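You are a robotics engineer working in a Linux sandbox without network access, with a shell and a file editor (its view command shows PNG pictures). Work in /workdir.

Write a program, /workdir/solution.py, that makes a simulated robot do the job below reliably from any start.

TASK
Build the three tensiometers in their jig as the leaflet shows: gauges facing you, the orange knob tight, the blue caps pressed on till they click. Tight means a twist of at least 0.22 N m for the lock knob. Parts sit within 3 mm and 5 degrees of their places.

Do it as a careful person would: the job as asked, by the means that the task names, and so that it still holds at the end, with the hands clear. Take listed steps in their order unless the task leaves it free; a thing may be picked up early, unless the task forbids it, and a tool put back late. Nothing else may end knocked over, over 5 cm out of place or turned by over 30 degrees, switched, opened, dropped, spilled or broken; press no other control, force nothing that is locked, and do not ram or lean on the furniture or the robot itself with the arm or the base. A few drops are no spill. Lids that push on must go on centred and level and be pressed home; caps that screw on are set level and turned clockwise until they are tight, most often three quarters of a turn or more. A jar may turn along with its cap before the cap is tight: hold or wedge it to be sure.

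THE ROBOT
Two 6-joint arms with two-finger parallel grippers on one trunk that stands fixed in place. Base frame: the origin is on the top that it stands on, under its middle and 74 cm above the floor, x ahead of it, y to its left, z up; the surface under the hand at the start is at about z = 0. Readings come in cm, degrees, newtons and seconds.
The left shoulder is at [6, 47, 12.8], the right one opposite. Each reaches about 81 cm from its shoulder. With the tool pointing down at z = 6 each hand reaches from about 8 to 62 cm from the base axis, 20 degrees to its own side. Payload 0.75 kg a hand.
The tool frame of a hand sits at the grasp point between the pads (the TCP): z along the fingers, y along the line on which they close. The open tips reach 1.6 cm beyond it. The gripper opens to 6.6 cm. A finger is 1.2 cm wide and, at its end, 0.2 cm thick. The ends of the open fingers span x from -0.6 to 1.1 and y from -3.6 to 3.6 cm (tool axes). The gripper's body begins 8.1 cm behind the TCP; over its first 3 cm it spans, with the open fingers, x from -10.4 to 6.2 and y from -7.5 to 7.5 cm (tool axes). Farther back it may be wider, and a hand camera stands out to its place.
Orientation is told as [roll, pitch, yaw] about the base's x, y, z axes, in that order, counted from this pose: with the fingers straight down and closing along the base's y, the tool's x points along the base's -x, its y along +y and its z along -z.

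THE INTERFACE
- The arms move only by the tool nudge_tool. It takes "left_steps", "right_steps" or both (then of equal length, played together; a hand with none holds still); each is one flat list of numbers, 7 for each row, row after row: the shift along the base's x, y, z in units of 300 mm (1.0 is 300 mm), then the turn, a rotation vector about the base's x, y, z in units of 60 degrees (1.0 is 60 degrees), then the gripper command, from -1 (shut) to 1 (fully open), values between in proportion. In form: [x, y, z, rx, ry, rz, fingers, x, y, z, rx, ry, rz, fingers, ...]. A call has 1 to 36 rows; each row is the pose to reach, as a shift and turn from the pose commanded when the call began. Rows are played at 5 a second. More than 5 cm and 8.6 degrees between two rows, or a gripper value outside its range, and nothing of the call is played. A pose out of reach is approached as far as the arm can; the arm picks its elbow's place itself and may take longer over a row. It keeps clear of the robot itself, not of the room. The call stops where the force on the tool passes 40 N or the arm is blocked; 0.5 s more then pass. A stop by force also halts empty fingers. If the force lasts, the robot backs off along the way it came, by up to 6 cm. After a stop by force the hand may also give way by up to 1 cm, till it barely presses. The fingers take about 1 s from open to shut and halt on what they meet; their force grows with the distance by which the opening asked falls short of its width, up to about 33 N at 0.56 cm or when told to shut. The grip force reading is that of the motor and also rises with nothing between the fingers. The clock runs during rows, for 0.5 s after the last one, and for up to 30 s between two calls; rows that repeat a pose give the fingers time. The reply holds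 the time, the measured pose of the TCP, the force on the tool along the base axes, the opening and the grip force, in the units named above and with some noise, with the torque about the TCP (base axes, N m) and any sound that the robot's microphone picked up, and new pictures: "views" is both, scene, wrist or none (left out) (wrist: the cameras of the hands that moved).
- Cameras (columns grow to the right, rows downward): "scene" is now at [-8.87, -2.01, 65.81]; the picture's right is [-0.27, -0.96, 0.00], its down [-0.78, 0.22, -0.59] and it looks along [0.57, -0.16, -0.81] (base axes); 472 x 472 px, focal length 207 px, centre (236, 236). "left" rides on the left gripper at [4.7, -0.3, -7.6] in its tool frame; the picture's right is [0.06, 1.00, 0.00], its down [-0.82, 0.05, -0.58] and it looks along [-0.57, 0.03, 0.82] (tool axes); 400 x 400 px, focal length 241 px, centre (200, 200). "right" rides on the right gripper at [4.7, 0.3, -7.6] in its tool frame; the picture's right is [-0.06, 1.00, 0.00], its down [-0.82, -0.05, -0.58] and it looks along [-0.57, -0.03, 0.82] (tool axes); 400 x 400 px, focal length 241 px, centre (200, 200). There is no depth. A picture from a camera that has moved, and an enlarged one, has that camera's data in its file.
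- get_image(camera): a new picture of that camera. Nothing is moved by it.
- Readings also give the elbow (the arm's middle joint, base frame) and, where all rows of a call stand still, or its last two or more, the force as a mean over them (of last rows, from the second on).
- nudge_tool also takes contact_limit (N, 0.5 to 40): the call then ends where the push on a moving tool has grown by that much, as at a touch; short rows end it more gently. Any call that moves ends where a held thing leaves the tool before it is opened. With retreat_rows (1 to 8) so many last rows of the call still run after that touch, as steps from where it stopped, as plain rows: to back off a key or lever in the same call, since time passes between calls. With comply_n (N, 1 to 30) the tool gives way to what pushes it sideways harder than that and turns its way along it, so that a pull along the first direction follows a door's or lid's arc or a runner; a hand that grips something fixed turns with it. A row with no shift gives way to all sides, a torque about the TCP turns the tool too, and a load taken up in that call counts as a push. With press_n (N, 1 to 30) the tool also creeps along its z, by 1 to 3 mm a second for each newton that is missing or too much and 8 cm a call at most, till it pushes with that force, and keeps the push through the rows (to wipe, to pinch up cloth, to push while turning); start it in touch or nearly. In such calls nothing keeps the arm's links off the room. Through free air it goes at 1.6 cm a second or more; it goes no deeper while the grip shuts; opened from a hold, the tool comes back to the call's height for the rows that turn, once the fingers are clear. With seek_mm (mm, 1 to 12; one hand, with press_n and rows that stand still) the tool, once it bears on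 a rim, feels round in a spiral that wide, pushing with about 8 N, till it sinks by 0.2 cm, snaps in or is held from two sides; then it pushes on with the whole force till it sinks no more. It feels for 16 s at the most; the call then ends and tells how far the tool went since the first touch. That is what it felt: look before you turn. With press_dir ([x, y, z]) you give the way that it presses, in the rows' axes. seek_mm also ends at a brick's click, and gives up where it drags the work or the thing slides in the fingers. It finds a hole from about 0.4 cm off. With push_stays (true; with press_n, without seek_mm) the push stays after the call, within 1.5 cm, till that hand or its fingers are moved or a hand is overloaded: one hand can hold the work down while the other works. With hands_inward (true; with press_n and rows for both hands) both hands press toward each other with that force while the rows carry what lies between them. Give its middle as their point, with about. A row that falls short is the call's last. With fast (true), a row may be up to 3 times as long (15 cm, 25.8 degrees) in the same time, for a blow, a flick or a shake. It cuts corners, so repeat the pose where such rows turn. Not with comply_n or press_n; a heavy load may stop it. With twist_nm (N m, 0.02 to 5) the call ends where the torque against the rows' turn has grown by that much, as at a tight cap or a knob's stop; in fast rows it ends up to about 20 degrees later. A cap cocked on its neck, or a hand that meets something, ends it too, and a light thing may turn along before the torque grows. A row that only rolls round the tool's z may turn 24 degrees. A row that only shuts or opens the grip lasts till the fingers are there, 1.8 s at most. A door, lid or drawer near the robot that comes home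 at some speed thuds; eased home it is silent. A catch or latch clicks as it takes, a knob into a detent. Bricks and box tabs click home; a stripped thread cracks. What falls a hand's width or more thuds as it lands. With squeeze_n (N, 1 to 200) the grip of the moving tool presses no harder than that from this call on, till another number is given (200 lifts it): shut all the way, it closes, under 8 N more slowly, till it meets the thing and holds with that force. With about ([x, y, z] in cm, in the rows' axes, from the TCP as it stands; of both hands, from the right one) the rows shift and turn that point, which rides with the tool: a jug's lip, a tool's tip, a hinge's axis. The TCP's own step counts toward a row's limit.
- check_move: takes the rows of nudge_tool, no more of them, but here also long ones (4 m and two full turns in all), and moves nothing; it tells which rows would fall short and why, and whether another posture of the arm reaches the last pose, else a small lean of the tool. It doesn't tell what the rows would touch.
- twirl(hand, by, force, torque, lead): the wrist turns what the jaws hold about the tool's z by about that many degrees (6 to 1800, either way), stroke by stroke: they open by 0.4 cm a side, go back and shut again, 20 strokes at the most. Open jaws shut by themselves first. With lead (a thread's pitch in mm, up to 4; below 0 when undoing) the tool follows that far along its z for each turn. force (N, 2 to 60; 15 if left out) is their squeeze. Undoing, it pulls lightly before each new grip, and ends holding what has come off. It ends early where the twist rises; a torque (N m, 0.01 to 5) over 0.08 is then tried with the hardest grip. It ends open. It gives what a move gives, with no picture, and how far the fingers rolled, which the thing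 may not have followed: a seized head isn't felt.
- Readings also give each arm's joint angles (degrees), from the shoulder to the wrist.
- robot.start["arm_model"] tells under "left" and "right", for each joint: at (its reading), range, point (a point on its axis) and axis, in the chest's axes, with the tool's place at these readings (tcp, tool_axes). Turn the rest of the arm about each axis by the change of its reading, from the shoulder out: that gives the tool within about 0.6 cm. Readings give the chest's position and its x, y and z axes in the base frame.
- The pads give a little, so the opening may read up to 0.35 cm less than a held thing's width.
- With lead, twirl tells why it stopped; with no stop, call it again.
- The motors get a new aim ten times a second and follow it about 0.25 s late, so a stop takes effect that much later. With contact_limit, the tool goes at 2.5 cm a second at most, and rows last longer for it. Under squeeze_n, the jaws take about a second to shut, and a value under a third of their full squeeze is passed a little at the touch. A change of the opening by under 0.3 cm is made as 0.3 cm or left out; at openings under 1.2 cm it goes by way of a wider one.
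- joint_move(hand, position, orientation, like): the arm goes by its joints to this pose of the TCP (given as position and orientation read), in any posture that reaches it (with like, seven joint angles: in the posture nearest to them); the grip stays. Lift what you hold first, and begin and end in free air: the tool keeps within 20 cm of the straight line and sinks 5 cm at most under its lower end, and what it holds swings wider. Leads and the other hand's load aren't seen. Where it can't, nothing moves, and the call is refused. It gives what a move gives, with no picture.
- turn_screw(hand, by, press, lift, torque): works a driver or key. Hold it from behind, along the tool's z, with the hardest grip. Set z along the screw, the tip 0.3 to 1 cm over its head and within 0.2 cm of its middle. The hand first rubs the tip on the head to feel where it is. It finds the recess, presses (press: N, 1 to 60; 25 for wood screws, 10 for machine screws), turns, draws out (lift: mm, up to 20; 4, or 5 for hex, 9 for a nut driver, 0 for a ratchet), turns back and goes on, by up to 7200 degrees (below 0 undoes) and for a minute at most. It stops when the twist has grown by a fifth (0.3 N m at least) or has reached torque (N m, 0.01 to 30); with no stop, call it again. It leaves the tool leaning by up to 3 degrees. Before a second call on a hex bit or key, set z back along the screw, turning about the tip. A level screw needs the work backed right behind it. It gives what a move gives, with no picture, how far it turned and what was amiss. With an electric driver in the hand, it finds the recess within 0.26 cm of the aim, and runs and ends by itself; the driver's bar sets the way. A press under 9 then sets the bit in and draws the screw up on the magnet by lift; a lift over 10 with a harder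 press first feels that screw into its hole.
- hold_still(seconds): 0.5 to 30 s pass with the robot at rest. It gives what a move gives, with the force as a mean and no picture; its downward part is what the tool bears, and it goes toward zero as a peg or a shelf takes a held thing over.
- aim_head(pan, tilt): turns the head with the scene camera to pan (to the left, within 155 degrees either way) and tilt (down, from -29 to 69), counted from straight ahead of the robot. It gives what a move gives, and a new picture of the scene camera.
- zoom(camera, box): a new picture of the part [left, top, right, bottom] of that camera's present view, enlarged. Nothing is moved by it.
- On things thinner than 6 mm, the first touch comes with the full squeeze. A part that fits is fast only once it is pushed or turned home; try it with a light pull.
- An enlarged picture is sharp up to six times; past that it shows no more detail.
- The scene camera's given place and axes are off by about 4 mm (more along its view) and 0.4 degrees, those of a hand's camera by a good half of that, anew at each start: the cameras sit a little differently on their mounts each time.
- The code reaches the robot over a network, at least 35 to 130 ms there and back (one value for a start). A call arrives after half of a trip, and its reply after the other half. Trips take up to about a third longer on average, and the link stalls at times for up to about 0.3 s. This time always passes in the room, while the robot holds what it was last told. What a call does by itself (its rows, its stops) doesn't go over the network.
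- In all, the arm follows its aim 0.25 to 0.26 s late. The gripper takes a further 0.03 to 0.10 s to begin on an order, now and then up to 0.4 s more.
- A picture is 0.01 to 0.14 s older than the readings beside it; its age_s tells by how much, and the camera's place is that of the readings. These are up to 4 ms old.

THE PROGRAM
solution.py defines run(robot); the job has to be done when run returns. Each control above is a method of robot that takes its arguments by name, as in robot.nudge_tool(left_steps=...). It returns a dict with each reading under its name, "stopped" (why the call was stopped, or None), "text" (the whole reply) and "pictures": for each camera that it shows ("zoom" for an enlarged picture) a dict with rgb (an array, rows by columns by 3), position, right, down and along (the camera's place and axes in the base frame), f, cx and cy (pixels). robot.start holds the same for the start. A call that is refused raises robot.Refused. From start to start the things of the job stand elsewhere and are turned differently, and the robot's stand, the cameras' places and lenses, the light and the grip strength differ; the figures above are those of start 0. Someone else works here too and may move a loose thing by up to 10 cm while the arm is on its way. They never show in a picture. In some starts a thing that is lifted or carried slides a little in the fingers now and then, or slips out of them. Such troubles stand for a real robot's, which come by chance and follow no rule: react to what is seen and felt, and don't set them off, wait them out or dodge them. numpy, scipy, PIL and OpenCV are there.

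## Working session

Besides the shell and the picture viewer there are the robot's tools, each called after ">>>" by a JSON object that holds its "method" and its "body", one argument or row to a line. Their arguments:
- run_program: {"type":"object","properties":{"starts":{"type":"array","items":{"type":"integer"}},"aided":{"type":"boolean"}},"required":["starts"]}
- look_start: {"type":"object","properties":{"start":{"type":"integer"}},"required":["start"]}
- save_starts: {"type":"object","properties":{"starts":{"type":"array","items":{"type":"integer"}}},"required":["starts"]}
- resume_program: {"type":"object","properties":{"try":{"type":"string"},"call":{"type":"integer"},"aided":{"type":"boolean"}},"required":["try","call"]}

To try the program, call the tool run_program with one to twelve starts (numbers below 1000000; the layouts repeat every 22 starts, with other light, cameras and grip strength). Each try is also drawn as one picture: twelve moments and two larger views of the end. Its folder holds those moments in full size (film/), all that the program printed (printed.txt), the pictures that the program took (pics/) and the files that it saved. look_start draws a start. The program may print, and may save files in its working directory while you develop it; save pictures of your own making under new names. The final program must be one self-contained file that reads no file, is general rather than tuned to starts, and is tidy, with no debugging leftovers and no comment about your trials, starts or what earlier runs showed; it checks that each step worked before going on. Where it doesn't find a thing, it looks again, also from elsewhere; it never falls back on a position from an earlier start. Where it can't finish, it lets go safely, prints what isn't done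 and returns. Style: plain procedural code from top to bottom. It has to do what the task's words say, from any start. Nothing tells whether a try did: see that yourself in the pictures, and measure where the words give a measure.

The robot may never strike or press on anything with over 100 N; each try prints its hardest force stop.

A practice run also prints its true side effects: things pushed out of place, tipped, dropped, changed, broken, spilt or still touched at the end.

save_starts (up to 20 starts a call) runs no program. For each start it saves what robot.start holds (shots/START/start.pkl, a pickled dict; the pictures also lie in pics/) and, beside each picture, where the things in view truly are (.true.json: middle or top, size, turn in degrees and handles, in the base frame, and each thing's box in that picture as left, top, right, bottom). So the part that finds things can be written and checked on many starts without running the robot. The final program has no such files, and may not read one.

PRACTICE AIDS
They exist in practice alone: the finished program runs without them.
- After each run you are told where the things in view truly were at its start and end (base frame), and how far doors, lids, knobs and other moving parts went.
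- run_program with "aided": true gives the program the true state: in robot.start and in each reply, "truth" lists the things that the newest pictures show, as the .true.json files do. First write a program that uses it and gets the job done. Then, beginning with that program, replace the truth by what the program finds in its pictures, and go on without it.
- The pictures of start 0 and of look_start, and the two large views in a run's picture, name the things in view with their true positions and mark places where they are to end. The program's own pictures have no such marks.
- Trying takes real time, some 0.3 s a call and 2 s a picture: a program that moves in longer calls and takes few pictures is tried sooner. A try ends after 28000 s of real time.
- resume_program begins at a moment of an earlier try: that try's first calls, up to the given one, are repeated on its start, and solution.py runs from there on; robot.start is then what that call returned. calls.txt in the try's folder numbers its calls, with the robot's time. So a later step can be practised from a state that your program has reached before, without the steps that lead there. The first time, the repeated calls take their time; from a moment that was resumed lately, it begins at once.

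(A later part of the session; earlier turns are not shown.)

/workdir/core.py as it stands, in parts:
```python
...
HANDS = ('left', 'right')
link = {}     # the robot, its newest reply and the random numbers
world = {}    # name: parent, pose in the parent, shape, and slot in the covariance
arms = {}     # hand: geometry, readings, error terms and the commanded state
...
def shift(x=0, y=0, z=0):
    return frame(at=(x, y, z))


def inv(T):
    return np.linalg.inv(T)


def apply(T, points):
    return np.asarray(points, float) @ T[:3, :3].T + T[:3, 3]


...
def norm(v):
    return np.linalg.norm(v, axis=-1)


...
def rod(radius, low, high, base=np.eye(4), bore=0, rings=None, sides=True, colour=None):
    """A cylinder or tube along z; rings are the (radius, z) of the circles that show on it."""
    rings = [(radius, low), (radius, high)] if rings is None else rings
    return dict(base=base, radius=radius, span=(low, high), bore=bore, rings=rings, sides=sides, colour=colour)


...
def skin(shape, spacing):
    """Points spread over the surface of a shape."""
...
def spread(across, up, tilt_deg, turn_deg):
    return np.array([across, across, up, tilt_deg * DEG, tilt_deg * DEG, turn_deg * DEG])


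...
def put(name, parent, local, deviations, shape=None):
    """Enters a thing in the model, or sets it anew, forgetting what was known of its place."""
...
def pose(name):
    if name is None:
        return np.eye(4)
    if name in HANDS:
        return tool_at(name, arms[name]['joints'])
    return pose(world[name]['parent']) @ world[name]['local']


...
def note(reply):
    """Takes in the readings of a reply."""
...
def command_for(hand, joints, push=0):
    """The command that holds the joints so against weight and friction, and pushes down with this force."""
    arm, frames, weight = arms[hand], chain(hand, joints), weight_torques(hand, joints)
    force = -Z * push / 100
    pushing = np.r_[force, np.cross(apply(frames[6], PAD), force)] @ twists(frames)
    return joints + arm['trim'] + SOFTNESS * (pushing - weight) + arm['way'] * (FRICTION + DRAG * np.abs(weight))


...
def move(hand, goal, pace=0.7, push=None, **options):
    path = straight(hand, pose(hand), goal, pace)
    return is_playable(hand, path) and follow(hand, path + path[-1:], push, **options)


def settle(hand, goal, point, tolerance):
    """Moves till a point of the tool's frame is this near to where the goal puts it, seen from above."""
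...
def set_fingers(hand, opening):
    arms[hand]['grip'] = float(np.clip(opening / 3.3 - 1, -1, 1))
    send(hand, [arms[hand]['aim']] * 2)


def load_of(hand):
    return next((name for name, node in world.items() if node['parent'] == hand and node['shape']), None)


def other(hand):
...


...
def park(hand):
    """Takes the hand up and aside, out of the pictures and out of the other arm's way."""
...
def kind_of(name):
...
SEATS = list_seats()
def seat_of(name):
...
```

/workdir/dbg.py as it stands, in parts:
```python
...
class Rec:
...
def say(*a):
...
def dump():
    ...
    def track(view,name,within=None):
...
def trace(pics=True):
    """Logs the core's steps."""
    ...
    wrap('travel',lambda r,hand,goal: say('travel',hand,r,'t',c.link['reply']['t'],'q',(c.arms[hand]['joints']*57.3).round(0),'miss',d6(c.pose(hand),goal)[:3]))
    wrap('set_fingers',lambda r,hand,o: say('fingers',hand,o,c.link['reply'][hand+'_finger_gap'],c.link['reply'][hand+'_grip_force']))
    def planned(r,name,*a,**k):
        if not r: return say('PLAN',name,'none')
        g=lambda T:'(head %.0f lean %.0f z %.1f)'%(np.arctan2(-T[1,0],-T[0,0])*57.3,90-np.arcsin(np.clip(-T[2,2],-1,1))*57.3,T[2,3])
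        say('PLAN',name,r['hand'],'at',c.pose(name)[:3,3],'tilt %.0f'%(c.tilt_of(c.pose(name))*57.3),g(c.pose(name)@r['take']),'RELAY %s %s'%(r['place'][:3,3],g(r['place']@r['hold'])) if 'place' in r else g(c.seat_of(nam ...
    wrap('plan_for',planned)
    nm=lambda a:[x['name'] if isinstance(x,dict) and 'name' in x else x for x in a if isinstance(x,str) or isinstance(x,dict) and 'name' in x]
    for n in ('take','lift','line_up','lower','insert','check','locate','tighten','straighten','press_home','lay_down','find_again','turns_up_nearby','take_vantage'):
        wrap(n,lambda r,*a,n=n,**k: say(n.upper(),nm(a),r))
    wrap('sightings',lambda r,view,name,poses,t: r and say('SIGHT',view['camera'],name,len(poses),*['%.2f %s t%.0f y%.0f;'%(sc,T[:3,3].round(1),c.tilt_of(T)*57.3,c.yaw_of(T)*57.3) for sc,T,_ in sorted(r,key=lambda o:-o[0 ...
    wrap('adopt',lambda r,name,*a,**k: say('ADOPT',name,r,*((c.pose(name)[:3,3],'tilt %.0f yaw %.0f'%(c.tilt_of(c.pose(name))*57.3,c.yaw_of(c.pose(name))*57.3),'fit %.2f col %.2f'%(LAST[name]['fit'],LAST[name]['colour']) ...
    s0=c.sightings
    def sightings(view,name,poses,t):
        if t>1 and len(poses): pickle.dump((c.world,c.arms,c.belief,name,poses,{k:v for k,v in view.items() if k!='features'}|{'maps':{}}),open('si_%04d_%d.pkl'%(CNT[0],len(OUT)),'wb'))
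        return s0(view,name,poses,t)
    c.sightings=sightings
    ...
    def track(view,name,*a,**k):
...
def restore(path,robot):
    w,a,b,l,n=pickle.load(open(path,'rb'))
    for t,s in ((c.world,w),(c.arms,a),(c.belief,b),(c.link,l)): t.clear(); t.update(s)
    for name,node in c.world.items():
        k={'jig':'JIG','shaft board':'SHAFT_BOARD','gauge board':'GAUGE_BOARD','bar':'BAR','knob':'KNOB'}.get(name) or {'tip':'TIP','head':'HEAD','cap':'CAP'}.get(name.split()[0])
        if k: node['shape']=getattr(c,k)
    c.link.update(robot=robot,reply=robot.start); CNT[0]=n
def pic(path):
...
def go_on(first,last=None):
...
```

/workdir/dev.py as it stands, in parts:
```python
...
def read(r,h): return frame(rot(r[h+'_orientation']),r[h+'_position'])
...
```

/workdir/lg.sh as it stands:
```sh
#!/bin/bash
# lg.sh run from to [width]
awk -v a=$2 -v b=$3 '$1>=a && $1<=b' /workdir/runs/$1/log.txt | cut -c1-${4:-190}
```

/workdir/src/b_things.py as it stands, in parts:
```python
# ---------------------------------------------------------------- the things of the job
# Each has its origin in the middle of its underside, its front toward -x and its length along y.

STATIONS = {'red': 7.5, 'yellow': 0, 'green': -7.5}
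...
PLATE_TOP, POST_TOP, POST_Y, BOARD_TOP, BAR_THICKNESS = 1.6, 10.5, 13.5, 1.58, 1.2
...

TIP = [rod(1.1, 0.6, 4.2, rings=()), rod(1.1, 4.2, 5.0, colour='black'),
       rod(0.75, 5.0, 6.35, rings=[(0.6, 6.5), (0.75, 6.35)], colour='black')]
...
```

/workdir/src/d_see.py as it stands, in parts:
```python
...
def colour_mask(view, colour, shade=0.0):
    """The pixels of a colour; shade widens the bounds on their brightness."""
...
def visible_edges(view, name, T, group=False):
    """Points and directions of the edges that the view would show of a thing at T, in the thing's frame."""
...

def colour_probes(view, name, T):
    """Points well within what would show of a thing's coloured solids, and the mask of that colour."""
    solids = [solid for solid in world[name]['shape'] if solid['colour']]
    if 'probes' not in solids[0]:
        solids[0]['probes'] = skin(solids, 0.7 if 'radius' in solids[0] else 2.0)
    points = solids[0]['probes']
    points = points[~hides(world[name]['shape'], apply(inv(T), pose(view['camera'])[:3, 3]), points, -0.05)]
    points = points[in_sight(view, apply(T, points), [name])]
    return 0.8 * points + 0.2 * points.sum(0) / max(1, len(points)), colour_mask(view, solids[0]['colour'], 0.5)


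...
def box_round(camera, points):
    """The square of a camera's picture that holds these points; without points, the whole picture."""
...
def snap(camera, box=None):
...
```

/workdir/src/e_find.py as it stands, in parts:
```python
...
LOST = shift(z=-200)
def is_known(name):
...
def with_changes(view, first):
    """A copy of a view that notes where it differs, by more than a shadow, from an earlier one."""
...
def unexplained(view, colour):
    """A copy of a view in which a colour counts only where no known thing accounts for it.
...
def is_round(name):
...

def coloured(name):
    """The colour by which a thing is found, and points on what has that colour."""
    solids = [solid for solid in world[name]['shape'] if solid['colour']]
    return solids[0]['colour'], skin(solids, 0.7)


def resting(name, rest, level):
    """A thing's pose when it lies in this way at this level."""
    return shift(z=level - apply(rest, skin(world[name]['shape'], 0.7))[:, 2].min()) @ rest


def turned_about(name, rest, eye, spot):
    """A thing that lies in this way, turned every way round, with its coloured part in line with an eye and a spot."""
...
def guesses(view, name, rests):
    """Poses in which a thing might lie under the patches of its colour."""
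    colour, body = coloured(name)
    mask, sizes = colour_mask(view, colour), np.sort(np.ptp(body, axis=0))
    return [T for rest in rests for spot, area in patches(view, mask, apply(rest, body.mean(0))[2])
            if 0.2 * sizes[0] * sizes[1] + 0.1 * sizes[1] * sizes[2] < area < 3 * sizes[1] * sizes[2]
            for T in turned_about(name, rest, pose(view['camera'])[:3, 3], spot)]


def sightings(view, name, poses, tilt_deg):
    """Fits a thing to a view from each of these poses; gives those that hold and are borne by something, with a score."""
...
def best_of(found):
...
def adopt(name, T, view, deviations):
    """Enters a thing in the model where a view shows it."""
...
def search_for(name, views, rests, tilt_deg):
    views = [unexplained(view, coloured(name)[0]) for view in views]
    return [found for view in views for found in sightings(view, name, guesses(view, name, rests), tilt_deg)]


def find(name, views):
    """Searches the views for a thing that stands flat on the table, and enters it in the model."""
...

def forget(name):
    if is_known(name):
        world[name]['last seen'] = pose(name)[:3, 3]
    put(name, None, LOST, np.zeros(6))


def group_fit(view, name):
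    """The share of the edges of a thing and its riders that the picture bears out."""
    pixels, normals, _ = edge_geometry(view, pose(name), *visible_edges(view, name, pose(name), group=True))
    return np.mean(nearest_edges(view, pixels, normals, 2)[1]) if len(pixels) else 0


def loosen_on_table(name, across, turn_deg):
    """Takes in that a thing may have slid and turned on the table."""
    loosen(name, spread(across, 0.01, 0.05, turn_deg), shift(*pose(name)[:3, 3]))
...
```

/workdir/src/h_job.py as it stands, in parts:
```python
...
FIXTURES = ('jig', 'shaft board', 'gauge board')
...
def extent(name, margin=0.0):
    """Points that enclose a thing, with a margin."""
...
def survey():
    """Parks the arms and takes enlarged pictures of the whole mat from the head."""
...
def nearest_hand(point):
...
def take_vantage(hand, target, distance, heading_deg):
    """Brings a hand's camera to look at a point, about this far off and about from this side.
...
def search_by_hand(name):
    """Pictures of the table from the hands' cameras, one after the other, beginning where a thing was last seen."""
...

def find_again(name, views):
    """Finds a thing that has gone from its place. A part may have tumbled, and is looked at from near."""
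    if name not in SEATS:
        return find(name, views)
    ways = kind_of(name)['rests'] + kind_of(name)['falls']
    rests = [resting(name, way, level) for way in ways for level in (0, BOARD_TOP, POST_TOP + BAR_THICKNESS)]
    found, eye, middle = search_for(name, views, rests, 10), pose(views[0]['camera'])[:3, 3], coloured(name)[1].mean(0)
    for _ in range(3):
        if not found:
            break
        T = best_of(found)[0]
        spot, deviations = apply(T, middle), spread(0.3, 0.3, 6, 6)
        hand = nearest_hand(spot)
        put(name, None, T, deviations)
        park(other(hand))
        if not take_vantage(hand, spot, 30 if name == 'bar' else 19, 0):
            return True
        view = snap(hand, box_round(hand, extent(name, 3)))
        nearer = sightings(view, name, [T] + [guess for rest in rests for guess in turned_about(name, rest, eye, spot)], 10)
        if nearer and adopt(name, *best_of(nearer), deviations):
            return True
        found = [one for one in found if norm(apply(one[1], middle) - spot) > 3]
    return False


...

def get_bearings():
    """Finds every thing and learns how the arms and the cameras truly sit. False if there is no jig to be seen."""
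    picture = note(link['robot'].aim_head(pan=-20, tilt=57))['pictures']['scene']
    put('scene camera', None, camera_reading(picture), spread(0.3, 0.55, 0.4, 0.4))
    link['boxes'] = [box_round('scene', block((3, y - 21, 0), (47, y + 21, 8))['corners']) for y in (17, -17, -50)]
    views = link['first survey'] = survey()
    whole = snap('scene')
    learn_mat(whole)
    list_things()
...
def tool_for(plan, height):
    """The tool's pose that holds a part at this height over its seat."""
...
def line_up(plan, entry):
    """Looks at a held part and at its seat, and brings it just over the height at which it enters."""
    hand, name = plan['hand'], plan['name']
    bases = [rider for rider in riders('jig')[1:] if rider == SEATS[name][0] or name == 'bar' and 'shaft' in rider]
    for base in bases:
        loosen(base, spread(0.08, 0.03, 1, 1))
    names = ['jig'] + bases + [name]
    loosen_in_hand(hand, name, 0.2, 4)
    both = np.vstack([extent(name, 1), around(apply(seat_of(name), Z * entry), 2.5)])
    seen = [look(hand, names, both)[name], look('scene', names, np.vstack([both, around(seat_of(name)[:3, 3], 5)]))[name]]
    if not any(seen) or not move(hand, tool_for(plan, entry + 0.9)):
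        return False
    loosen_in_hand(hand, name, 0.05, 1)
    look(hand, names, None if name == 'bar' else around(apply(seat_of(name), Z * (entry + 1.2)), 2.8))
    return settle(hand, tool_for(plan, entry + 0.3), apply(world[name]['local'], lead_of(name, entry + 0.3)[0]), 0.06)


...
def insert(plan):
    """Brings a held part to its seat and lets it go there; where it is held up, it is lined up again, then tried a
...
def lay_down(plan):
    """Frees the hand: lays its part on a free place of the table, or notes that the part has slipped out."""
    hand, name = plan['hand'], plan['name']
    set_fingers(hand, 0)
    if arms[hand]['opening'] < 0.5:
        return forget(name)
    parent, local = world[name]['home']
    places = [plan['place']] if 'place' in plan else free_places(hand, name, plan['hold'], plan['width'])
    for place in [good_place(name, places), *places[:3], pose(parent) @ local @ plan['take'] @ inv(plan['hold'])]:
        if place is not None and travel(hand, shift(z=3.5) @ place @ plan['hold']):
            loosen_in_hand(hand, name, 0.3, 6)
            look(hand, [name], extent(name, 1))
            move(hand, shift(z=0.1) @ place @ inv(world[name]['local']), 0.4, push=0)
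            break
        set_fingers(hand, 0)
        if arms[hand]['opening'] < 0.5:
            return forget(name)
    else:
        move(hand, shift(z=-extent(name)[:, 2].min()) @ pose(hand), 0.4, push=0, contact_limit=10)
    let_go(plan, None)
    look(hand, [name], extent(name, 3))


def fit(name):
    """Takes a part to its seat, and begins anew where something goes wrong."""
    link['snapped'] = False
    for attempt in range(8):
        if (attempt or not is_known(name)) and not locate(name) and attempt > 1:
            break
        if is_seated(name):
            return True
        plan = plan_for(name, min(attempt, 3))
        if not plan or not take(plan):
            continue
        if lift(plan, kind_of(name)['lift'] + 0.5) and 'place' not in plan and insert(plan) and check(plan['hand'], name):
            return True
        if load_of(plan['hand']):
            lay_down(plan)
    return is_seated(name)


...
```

```bash
cd /workdir && python3 - <<'EOF'
p='src/h_job.py'; s=open(p).read()
s=s.replace("if not any(seen) or not move(hand, tool_for(plan, entry + 0.9)):","if not any(seen) or not settle(hand, tool_for(plan, entry + 0.9), world[name]['local'][:3, 3], 0.3):")
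open(p,'w').write(s)
EOF
python3 build.py; cat >> dbg.py <<'EOF'
def dropper(which,seed):
    """Practice only: lets these parts fall once, part of the way to their seats."""
    t0=c.travel; rng=np.random.default_rng(seed); which=list(which)
    def travel(hand,goal):
        L=c.load_of(hand)
        if L in which:
            which.remove(L); f0=c.follow; frac=rng.uniform(.15,.85)
            c.follow=lambda hand,path,*a,**k: f0(hand,path[:max(1,int(len(path)*frac))],*a,**k)
            t0(hand,goal); c.follow=f0; say('DROP',L,frac,c.pose(L)[:3,3])
            w=c.arms[hand]['opening']; c.set_fingers(hand,w+1.2); c.set_fingers(hand,0); return False
        return t0(hand,goal)
    c.travel=travel
EOF
cat > solution.py <<'EOF'
import sys; sys.path.insert(0, '/workdir')
import dbg, core as c
dbg.trace()
def run(robot):
    dbg.dropper(['tip 1','yellow shaft','knob','head 1','cap 1'],int(robot.start['left_position'][0]*100))
    try:
        c.run(dbg.Rec(robot))
    finally:
        dbg.dump()
EOF
```

```text
(no output)
```

>>> {"method": "run_program", "body": {
  "starts": [3,6]
}}

```text
start 3: the program ran to its end; ended at 387 s after 180 calls; force stops 0; side effects: none; picture: runs/034_start3/film.png
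truly, at the start (base frame, cm): porous tip middle [14.6, 24.0, 4.9], turned -171.0 degrees; tensiometer shaft middle [23.9, 19.2, 5.4], turned -171.0 degrees; gauge head middle [41.0, -35.3, 4.4], turned -95.0 degrees; porous tip middle [15.6, 17.9, 4.9], turned -171.0 degrees; tensiometer shaft middle [24.8, 13.0, 6.4], turned -171.0 degrees; gauge head middle [38.9, -41.5, 4.4], turned -118.0 degrees; porous tip middle [16.5, 11.8, 4.9], turned -171.0 degrees; tensiometer shaft middle [22.9, 25.3, 7.4], turned -171.0 degrees; gauge head middle [36.6, -48.4, 4.4], turned -103.0 degrees; steady bar middle [16.4, -15.6, 0.6], turned -89.0 degrees; filler cap middle [27.3, -33.3, 0.9], turned -150.0 degrees; filler cap middle [19.0, -35.2, 0.9], turned 175.0 degrees; filler cap middle [25.4, -40.5, 0.9], turned 170.0 degrees; lock knob middle [25.8, -49.4, 1.1], turned -168.0 degrees; shaft board middle [19.7, 18.5, 1.8], turned -81.0 degrees; gauge board middle [38.6, -41.6, 1.5], turned -109.0 degrees
truly, at the end (base frame, cm): porous tip middle [30.5, -4.6, 4.9], turned -180.0 degrees; tensiometer shaft middle [23.8, 19.2, 5.4], turned -171.0 degrees; gauge head middle [41.0, -35.3, 4.4], turned -95.0 degrees; porous tip middle [22.4, 7.9, 2.1], turned -175.0 degrees; tensiometer shaft middle [24.7, 13.1, 6.4], turned -171.0 degrees; gauge head middle [38.9, -41.5, 4.4], turned -118.0 degrees; porous tip middle [16.4, 11.8, 4.9], turned -171.0 degrees; tensiometer shaft middle [22.9, 25.3, 7.4], turned -171.0 degrees; gauge head middle [36.6, -48.4, 4.4], turned -103.0 degrees; steady bar middle [16.4, -15.6, 0.6], turned -89.0 degrees; filler cap middle [27.3, -33.3, 0.9], turned -150.0 degrees; filler cap middle [19.0, -35.2, 0.9], turned 175.0 degrees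; filler cap middle [25.4, -40.5, 0.9], turned 170.0 degrees; lock knob middle [25.8, -49.4, 1.1], turned -168.0 degrees; gauge board middle [38.6, -41.6, 1.5], turned -109.0 degrees; leaflet middle [61.8, -43.9, 13.3], turned -90.0 degrees
Not done: tip 1, tip 2, red shaft, yellow shaft, green shaft, bar, knob, head 0, head 1, head 2, cap 0, cap 1, cap 2

start 6: the program ran to its end; ended at 349 s after 199 calls; force stops 0; side effects: none; picture: runs/034_start6/film.png
truly, at the start (base frame, cm): porous tip middle [33.9, 31.3, 4.9], turned 174.0 degrees; tensiometer shaft middle [41.6, 24.2, 5.4], turned 174.0 degrees; gauge head middle [37.4, -26.7, 4.4], turned -62.0 degrees; porous tip middle [33.2, 25.1, 4.9], turned 174.0 degrees; tensiometer shaft middle [40.9, 18.1, 6.4], turned 174.0 degrees; gauge head middle [38.9, -33.1, 4.4], turned -85.0 degrees; porous tip middle [32.6, 19.0, 4.9], turned 174.0 degrees; tensiometer shaft middle [42.2, 30.4, 7.4], turned 174.0 degrees; steady bar middle [17.4, -1.6, 0.6], turned -94.0 degrees; filler cap middle [14.2, -22.4, 0.9], turned 172.0 degrees; filler cap middle [9.5, -19.5, 0.9], turned -168.0 degrees; filler cap middle [16.0, -30.0, 0.9], turned 145.0 degrees; lock knob middle [19.2, -39.1, 1.1], turned 167.0 degrees; shaft board middle [37.4, 24.7, 1.8], turned -96.0 degrees; gauge board middle [38.7, -33.3, 1.5], turned -76.0 degrees
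truly, at the end (base frame, cm): porous tip middle [30.5, 5.4, 4.9], turned 135.0 degrees; tensiometer shaft middle [41.3, 24.4, 5.4], turned 173.0 degrees; gauge head middle [37.4, -26.7, 4.4], turned -62.0 degrees; porous tip middle [39.9, 26.7, 2.7], turned 115.0 degrees; tensiometer shaft middle [40.7, 18.2, 6.4], turned 174.0 degrees; gauge head middle [38.9, -33.1, 4.4], turned -85.0 degrees; porous tip middle [30.5, -2.1, 4.9], turned 135.0 degrees; tensiometer shaft middle [42.0, 30.5, 7.4], turned 174.0 degrees; gauge head middle [40.6, -40.1, 4.4], turned -70.0 degrees; steady bar middle [17.4, -1.6, 0.6], turned -94.0 degrees; filler cap middle [14.2, -22.4, 0.9], turned 172.0 degrees; filler cap middle [9.5, -19.5, 0.9], turned -168.0 degrees; filler cap middle [16.0, -30.0, 0.9], turned 145.0 degrees; lock knob middle [19.2, -39.1, 1.1], turned 167.0 degrees; gauge board middle [38.7, -33.3, 1.5], turned -76.0 degrees; leaflet middle [59.8, -39.2, 13.3], turned -86.0 degrees
Not done: tip 2, red shaft, yellow shaft, green shaft, bar, knob, head 0, head 1, head 2, cap 0, cap 1, cap 2
```

```bash
cd /workdir; for s in 3 6; do n=$(grep DROP runs/034_start$s/log.txt | head -1 | cut -d' ' -f1); ./lg.sh 034_start$s $n 400 170 | grep -v "  move\|travel\|fingers\|TAKE_V\|text" | head -36; echo; done
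```

```text
75 DROP tip 1 0.38 [21.45  8.5  13.4 ]
77 INSERT ['tip 1'] False
78 LAY_DOWN ['tip 1'] None
82 TURNS_UP_NEARBY ['tip 1'] True
82 LOCATE ['tip 1'] True
82 PLAN tip 1 left at [15.09 17.99  1.1 ] tilt 12 (head -155 lean 19 z 6.3) (head -75 lean 30 z 6.9) spin 0 w 2.20
85 look left shaft board + 0.83,0.96 d0.08 | tip 1 NO 0.19,0.50 d1.36 | tip 2 + 0.77,1.00 d0.01 
85 TAKE ['tip 1'] False
89 LOCATE ['tip 1'] True
89 PLAN tip 1 left at [15.   17.97  1.23] tilt 13 (head -116 lean 34 z 6.4) (head -90 lean 45 z 6.8) spin 0 w 2.20
92 look left shaft board + 0.85,0.98 d0.05 | tip 1 NO 0.15,0.00 d0.43 | tip 2 + 0.81,1.00 d0.01 | yellow shaft + 0.90,1.00 d0.01 
92 TAKE ['tip 1'] False
96 LOCATE ['tip 1'] True
96 PLAN tip 1 left at [14.98 17.94  1.26] tilt 13 (head -141 lean 17 z 6.4) (head -90 lean 30 z 6.9) spin 0 w 2.20
99 look left shaft board + 0.83,0.98 d0.03 | tip 1 NO 0.13,0.08 d0.80 | tip 2 + 0.78,1.00 d0.01 
99 TAKE ['tip 1'] False
103 LOCATE ['tip 1'] True
103 PLAN tip 1 left at [14.97 17.93  1.29] tilt 13 (head -116 lean 34 z 6.4) (head -105 lean 45 z 6.8) spin 0 w 2.20
106 look left shaft board + 0.86,1.00 d0.05 | tip 1 NO 0.12,0.00 d0.48 | tip 2 + 0.82,1.00 d0.01 | yellow shaft + 0.92,1.00 d0.01 
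106 TAKE ['tip 1'] False
110 LOCATE ['tip 1'] True
110 PLAN tip 1 left at [14.96 17.92  1.31] tilt 13 (head -116 lean 34 z 6.4) (head -90 lean 45 z 6.8) spin 0 w 2.20
113 look left shaft board + 0.86,0.98 d0.05 | tip 1 NO 0.12,0.00 d0.37 | tip 2 + 0.79,1.00 d0.00 | yellow shaft + 0.88,0.97 d0.01 
113 TAKE ['tip 1'] False
117 LOCATE ['tip 1'] True
117 PLAN tip 1 left at [14.95 17.91  1.32] tilt 13 (head -116 lean 34 z 6.5) (head -105 lean 45 z 6.8) spin 0 w 2.20
120 look left shaft board + 0.86,1.00 d0.04 | tip 1 NO 0.13,0.00 d0.43 | tip 2 + 0.83,1.00 d0.00 | yellow shaft + 0.91,1.00 d0.01 
120 TAKE ['tip 1'] False
124 LOCATE ['tip 1'] True
124 PLAN tip 1 left at [14.94 17.91  1.34] tilt 13 (head -127 lean 18 z 6.5) (head -75 lean 30 z 6.9) spin 0 w 2.20
127 look left shaft board + 0.84,0.98 d0.04 | tip 1 NO 0.11,0.02 d0.48 | tip 2 + 0.86,1.00 d0.00 | yellow shaft + 0.87,1.00 d0.00 
127 TAKE ['tip 1'] False
127 FIT tip 1 False [-15.23  29.81  -0.27   7.68 -10.36   8.54] t 258.30
127 CHECKPOINT tip 1 127
127 PLAN tip 1 left at [14.97 17.91  1.34] tilt 13 (head -141 lean 17 z 6.5) (head -75 lean 30 z 6.9) spin 0 w 2.20
130 look left shaft board + 0.82,0.98 d0.03 | tip 1 NO 0.08,0.00 d0.09 | tip 2 + 0.77,1.00 d0.01 

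69 DROP tip 1 0.22 [32.63 24.93 10.5 ]
71 INSERT ['tip 1'] False
72 LAY_DOWN ['tip 1'] None
76 TURNS_UP_NEARBY ['tip 1'] False
76 SIGHT scene camera tip 1 150 0.43 [33.  25.4 -0.4] t14 y-1; 0.26 [39.4 28.6  1. ] t88 y173;
82 FIND_AGAIN ['tip 1'] False
82 FIND_AGAIN ['tip 1'] False
85 FIND_AGAIN ['tip 1'] False
88 SIGHT left camera tip 1 74 1.30 [-4.6  0.2  2.8] t91 y-138; 1.18 [-1.9 -3.3  3.3] t98 y10; 1.05 [-3.  -1.3  3. ] t93 y45;
96 FIND_AGAIN ['tip 1'] False
99 FIND_AGAIN ['tip 1'] False
102 FIND_AGAIN ['tip 1'] False
106 FIND_AGAIN ['tip 1'] False
109 FIND_AGAIN ['tip 1'] False
112 FIND_AGAIN ['tip 1'] False
115 FIND_AGAIN ['tip 1'] False
118 FIND_AGAIN ['tip 1'] False
121 FIND_AGAIN ['tip 1'] False
121 LOCATE ['tip 1'] False
121 PLAN tip 1 left at [32.35 18.58  1.56] tilt 0 (head -52 lean 15 z 6.8) (head -91 lean 15 z 6.9) spin 0 w 2.20
125 look left shaft board + 0.88,0.93 d0.06 | tip 1 + 0.89,1.00 d0.01 | red shaft + 0.92,1.00 d0.01 | yellow shaft + 0.90,1.00 d0.01 
127 look left shaft board + 0.81,0.95 d0.03 | tip 1 + 0.87,1.00 d0.01 
130 TAKE ['tip 1'] True
131 LIFT ['tip 1'] True
133 look left jig + 0.77,0.88 d0.07 | tip 1 + 0.83,1.00 d0.07 
134 look scene jig + 0.76,0.97 d0.02 | tip 1 ? 
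136 look left jig + 0.69,0.92 d0.08 | tip 1 + 0.93,1.00 d0.01 
138 LINE_UP ['tip 1'] True
145 LOWER ['tip 1'] 0.04
147 INSERT ['tip 1'] True
148 look left jig + 0.79,0.96 d0.04 | tip 1 + 0.86,1.00 d0.16 
149 look scene jig + 0.76,0.96 d0.02 | tip 1 + 0.86,0.75 d0.01 
149 CHECK ['left', 'tip 1'] True
149 FIT tip 1 True [ 0.04 -0.01  0.02  0.16 -0.27  0.25] t 287.40
149 CHECKPOINT tip 2 149
153 TURNS_UP_NEARBY ['tip 2'] False
```

```bash
cd /workdir && ls runs/034_start6/si_* runs/034_start3/si_* | head; grep -n "^7[3-9] \|^8[0-2] " runs/034_start6/calls.txt | cut -c1-60 | tr '\n' ';'; ls runs/034_start6/pics | grep zoom.png | sed -n '20,40p' | tr '\n' ' '; ls runs/034_start3/pics | grep zoom.png | sed -n '20,40p' | tr '\n' ' '
```

```text
runs/034_start6/si_0076_111.pkl
runs/034_start6/si_0076_112.pkl
runs/034_start6/si_0079_115.pkl
runs/034_start6/si_0082_118.pkl
runs/034_start6/si_0082_119.pkl
runs/034_start6/si_0085_123.pkl
runs/034_start6/si_0088_127.pkl
runs/034_start6/si_0092_132.pkl
runs/034_start6/si_0096_136.pkl
runs/034_start6/si_0102_144.pkl
73:73 136.7 s nudge_tool;74:74 136.8 s zoom;75:75 136.9 s zoom;76:76 136.9 s zoom;77:77 142.2 s nudge_tool;78:78 145.5 s nudge_tool;79:79 145.6 s zoom;80:80 149.0 s nudge_tool;81:81 150.9 s nudge_tool;82:82 151.0 s zoom;074_zoom.png 075_zoom.png 079_zoom.png 081_zoom.png 092_zoom.png 093_zoom.png 094_zoom.png 098_zoom.png 101_zoom.png 105_zoom.png 109_zoom.png 114_zoom.png 119_zoom.png 123_zoom.png 126_zoom.png 131_zoom.png 134_zoom.png 137_zoom.png 141_zoom.png 144_zoom.png 147_zoom.png 078_zoom.png 079_zoom.png 083_zoom.png 086_zoom.png 100_zoom.png 101_zoom.png 102_zoom.png 106_zoom.png 108_zoom.png 109_zoom.png 110_zoom.png 114_zoom.png 117_zoom.png 118_zoom.png 119_zoom.png 123_zoom.png 125_zoom.png 126_zoom.png 127_zoom.png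 131_zoom.png 133_zoom.png ls: cannot access 'runs/034_start3/si_*': No such file or directory
```

```bash
cd /workdir && python3 - <<'EOF'
import cv2,numpy as np,glob
F=['034_start6/pics/092','034_start6/pics/098','034_start3/pics/100','034_start3/pics/106']
ims=[cv2.resize(cv2.imread('/workdir/runs/'+f+'_zoom.png'),(560,560),interpolation=cv2.INTER_CUBIC) for f in F]
cv2.imwrite('/workdir/tmp/a.png',np.vstack([np.hstack(ims[i:i+2]) for i in range(0,4,2)]))
EOF
```

```text
(no output)
```

View /workdir/tmp/a.png

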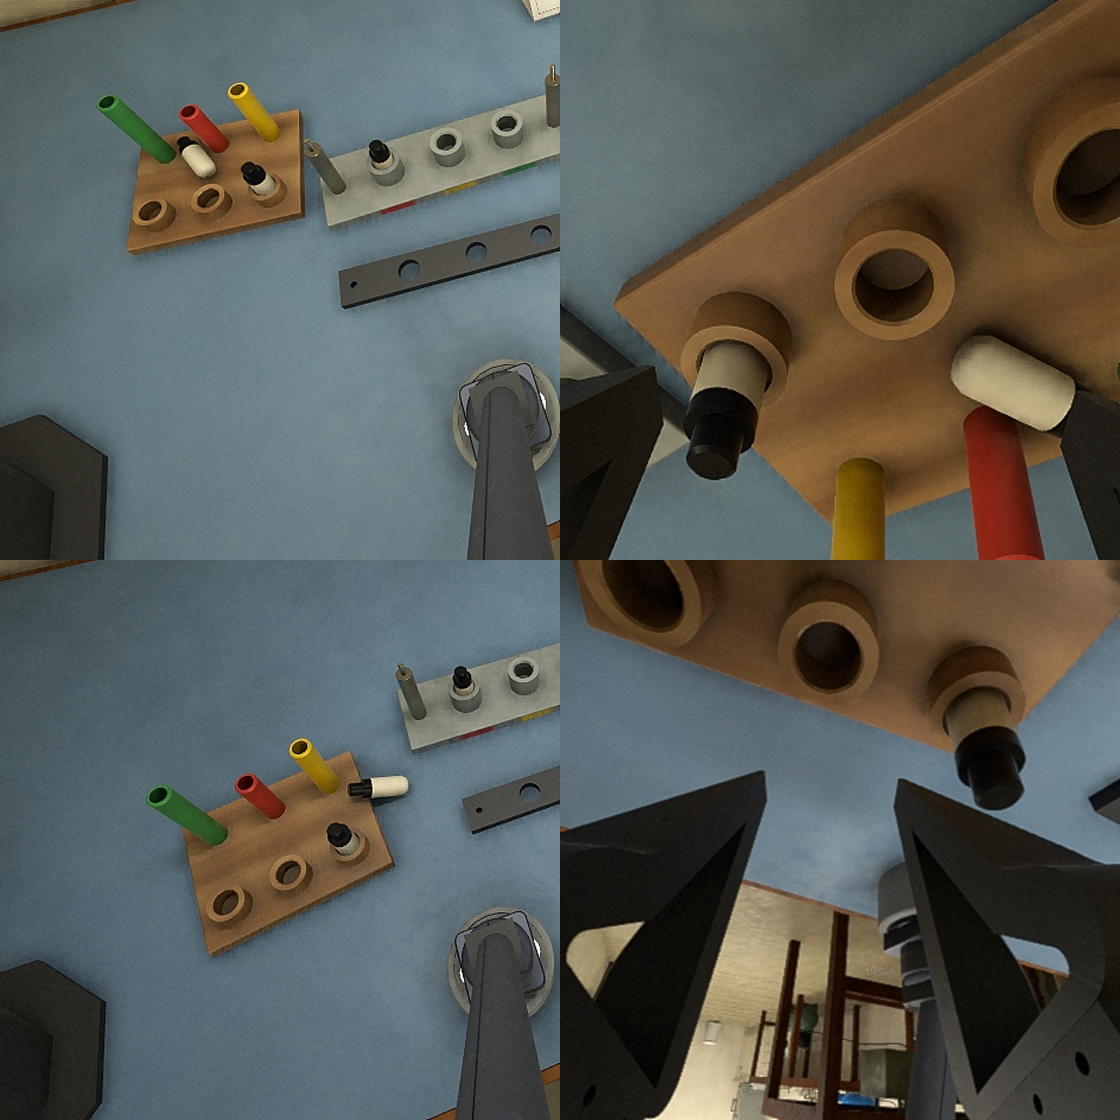

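```bash
cd /workdir && python3 - <<'EOF'
p='src/b_things.py'; s=open(p).read()
s=s.replace("TIP = [rod(1.1, 0.6, 4.2, rings=()), ","TIP = [rod(1.1, 0.6, 4.2, rings=(), colour='white'), ")
s=s.replace("# Each has its origin in the middle of its underside, its front toward -x and its length along y.","# Each has its origin in the middle of its underside, its front toward -x and its length along y.\n# It is searched for by its first colour, and known again by its last.")
open(p,'w').write(s)
p='src/d_see.py'; s=open(p).read()
s=s.replace('''    solids = [solid for solid in world[name]['shape'] if solid['colour']]
    if 'probes' not in solids[0]:''','''    solids = coloured(name, -1)
    if 'probes' not in solids[0]:''')
s=s.replace("def colour_probes(view, name, T):",'''def coloured(name, which):
    """The solids of a thing that have its first colour (0) or its last (-1)."""
    solids = [solid for solid in world[name]['shape'] if solid['colour']]
    return [solid for solid in solids if solid['colour'] == solids[which]['colour']]


def colour_probes(view, name, T):''')
open(p,'w').write(s)
p='src/e_find.py'; s=open(p).read()
old=s[s.index("def coloured(name):"):s.index("def resting(")]
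s=s.replace(old,"")
s=s.replace("coloured(name)[1].mean(0)","skin(coloured(name, 0), 0.7).mean(0)")
s=s.replace("    colour, body = coloured(name)\n    mask, sizes = colour_mask(view, colour), np.sort","    body = skin(coloured(name, 0), 0.7)\n    mask, sizes = colour_mask(view, coloured(name, 0)[0]['colour']), np.sort")
s=s.replace("unexplained(view, coloured(name)[0])","unexplained(view, coloured(name, 0)[0]['colour'])")
old=s[s.index("def forget(name):"):s.index("def group_fit")]
new='''def forget(name):
    put(name, None, LOST, np.zeros(6))


def lose(name):
    """Takes in that a thing is no longer where it was thought to be."""
    node = world[name]
    node['last seen'] = pose(name)[:3, 3]
    if node['parent'] not in HANDS:
        node['home'] = node['parent'], node['local']
    forget(name)


'''
s=s.replace(old,new)
open(p,'w').write(s)
p='src/h_job.py'; s=open(p).read()
old=s[s.index("def find_again("):s.index("def get_bearings")]
new='''def close_view(name):
    """A picture of a part from the nearer hand; None if that can't get there."""
    spot = extent(name).mean(0)
    hand = nearest_hand(spot)
    park(other(hand))
    return snap(hand, box_round(hand, extent(name, 3))) if take_vantage(hand, spot, 30 if name == 'bar' else 19, 0) else None


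def find_again(name, views):
    """Finds a thing that has gone from its place. A part may have tumbled, and is looked at from near."""
    if name not in SEATS:
        return find(name, views)
    ways, deviations = kind_of(name)['rests'] + kind_of(name)['falls'], spread(0.3, 0.3, 6, 6)
    rests = [resting(name, way, level) for way in ways for level in (0, BOARD_TOP, POST_TOP + BAR_THICKNESS)]
    eye, middle = pose(views[0]['camera'])[:3, 3], skin(coloured(name, 0), 0.7).mean(0)
    found = search_for(name, views, rests, 10)
    for _ in range(3):
        if not found:
            break
        T = best_of(found)[0]
        put(name, None, T, deviations)
        view = close_view(name)
        if not view:
            return True
        nearer = sightings(view, name, [T] + [guess for rest in rests for guess in turned_about(name, rest, eye, apply(T, middle))], 10)
        if nearer and adopt(name, *best_of(nearer), deviations):
            return True
        found = [one for one in found if norm(apply(one[1], middle) - apply(T, middle)) > 3]
    return False


def turns_up_at(name, places, views):
    """Whether a part shows in one of these places, each a parent and a pose in it."""
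    for parent, local in places:
        put(name, parent, local, spread(0.15, 0.4, 4, 10 * (not is_round(name))))
        if track(max(views, key=lambda view: len(visible_edges(view, name, pose(name))[0])), name, least=0.6):
            view = close_view(name)
            if not view or track(view, name, least=0.6):
                return True
    forget(name)
    return False


def recover(name, views, changes):
    """Looks for a lost thing on its way into its seat, wherever the table has changed, and where it last stood."""
    if name in SEATS and 'last seen' in world[name] and norm((world[name]['last seen'] - seat_of(name)[:3, 3])[:2]) < 3:
        heights = np.linspace(0, kind_of(name)['entry'], 2 + int(kind_of(name)['entry']))
        turns_up_at(name, [('jig', inv(pose('jig')) @ seat_of(name) @ shift(z=height)) for height in heights], views)
    return is_known(name) or find_again(name, changes) or 'home' in world[name] and turns_up_at(name, [world[name]['home']], views)


def locate(name):
    """Looks over the table again, and finds anew a part and whatever loose thing is no longer where it was."""
    views = survey()
    things = [thing for thing in FIXTURES[1:] + tuple(SEATS) if thing == name or world[thing]['parent'] is None]
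    for thing in filter(is_known, things):
        seen = [track(view, thing) for view in views]
        if False in seen and True not in seen:
            lose(thing)
    changes = [with_changes(view, first) for view, first in zip(views, link['first survey'])]
    for thing in things:
        if not is_known(thing):
            recover(thing, views, changes)
    return is_known(name) or find_again(name, views) or any(find_again(name, [view]) for view in search_by_hand(name))


'''
s=s.replace(old,new)
s=s.replace("        return forget(name)\n","        return lose(name)\n")
s=s.replace("""    for attempt in range(8):
        if (attempt or""","""    for attempt in range(8):
        if attempt % 3 == 2 and is_known(name):
            lose(name)
        if (attempt or""")
open(p,'w').write(s)
p='dbg.py'; s=open(p).read()
s=s.replace("'turns_up_nearby'","'turns_up_at'")
s=s.replace("    c.link.update(robot=robot,reply=robot.start); CNT[0]=n","""    for v in c.link.get('first survey',[]): v.pop('features',None)
    c.link.update(robot=robot,reply=robot.start); CNT[0]=n""")
s+='''
def resume(robot,run,cp,call=None,lost=()):
    restore('/workdir/runs/%s/cp_%s.pkl'%(run,cp.replace(' ','_')),Rec(robot))
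    if call is not None:
        CNT[0]=call; c.note(robot.start)
        for h,a in c.arms.items(): a['aim']=c.command_for(h,a['joints']); a['grip']=float(np.clip(a['opening']/3.3-1,-1,1))
        for n in lost: c.lose(n)
'''
open(p,'w').write(s)
p='tmp/si.py'; s=open(p).read()
open(p,'w').write(s)
EOF
python3 build.py; cat > solution.py <<'EOF'
import sys; sys.path.insert(0, '/workdir')
import dbg, core as c
dbg.trace()
def run(robot):
    try:
        if robot.start['t']<134: dbg.resume(robot,'034_start6','tip 1',72,['tip 1'])
        else: dbg.resume(robot,'034_start3','tip 1',78,['tip 1'])
        dbg.go_on('tip 1','tip 2')
    finally:
        dbg.dump()
EOF
grep "^72 " runs/034_start6/calls.txt; grep "^78 " runs/034_start3/calls.txt
```

```text
72 133.3 s nudge_tool
78 145.6 s nudge_tool
```

```bash
cd /workdir && ls && cat solution.py && wc -l core.py src/* && ls runs | tail -20
```

```text
__pycache__
build.py
core.py
dbg.py
dev.py
lg.sh
ov.py
pics
runs
shots
solution.py
src
start0
tile.py
tmp
vis.py
import sys; sys.path.insert(0, '/workdir')
import dbg, core as c
dbg.trace()
def run(robot):
    try:
        if robot.start['t']<134: dbg.resume(robot,'034_start6','tip 1',72,['tip 1'])
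        else: dbg.resume(robot,'034_start3','tip 1',78,['tip 1'])
        dbg.go_on('tip 1','tip 2')
    finally:
        dbg.dump()
  1718 core.py
   182 src/a_base.py
    60 src/b_things.py
   205 src/c_model.py
   220 src/d_see.py
   174 src/e_find.py
   211 src/f_move.py
   198 src/g_plan.py
   468 src/h_job.py
  3436 total
026_start23
026_start24
026_start26
026_start27
026_start30
026_start36
026_start38
026_start39
026_start41
026_start42
027_start24
027_start42
028_start24
029_start24
030_start24
031_start24
032_start24
033_start24
034_start3
034_start6
```

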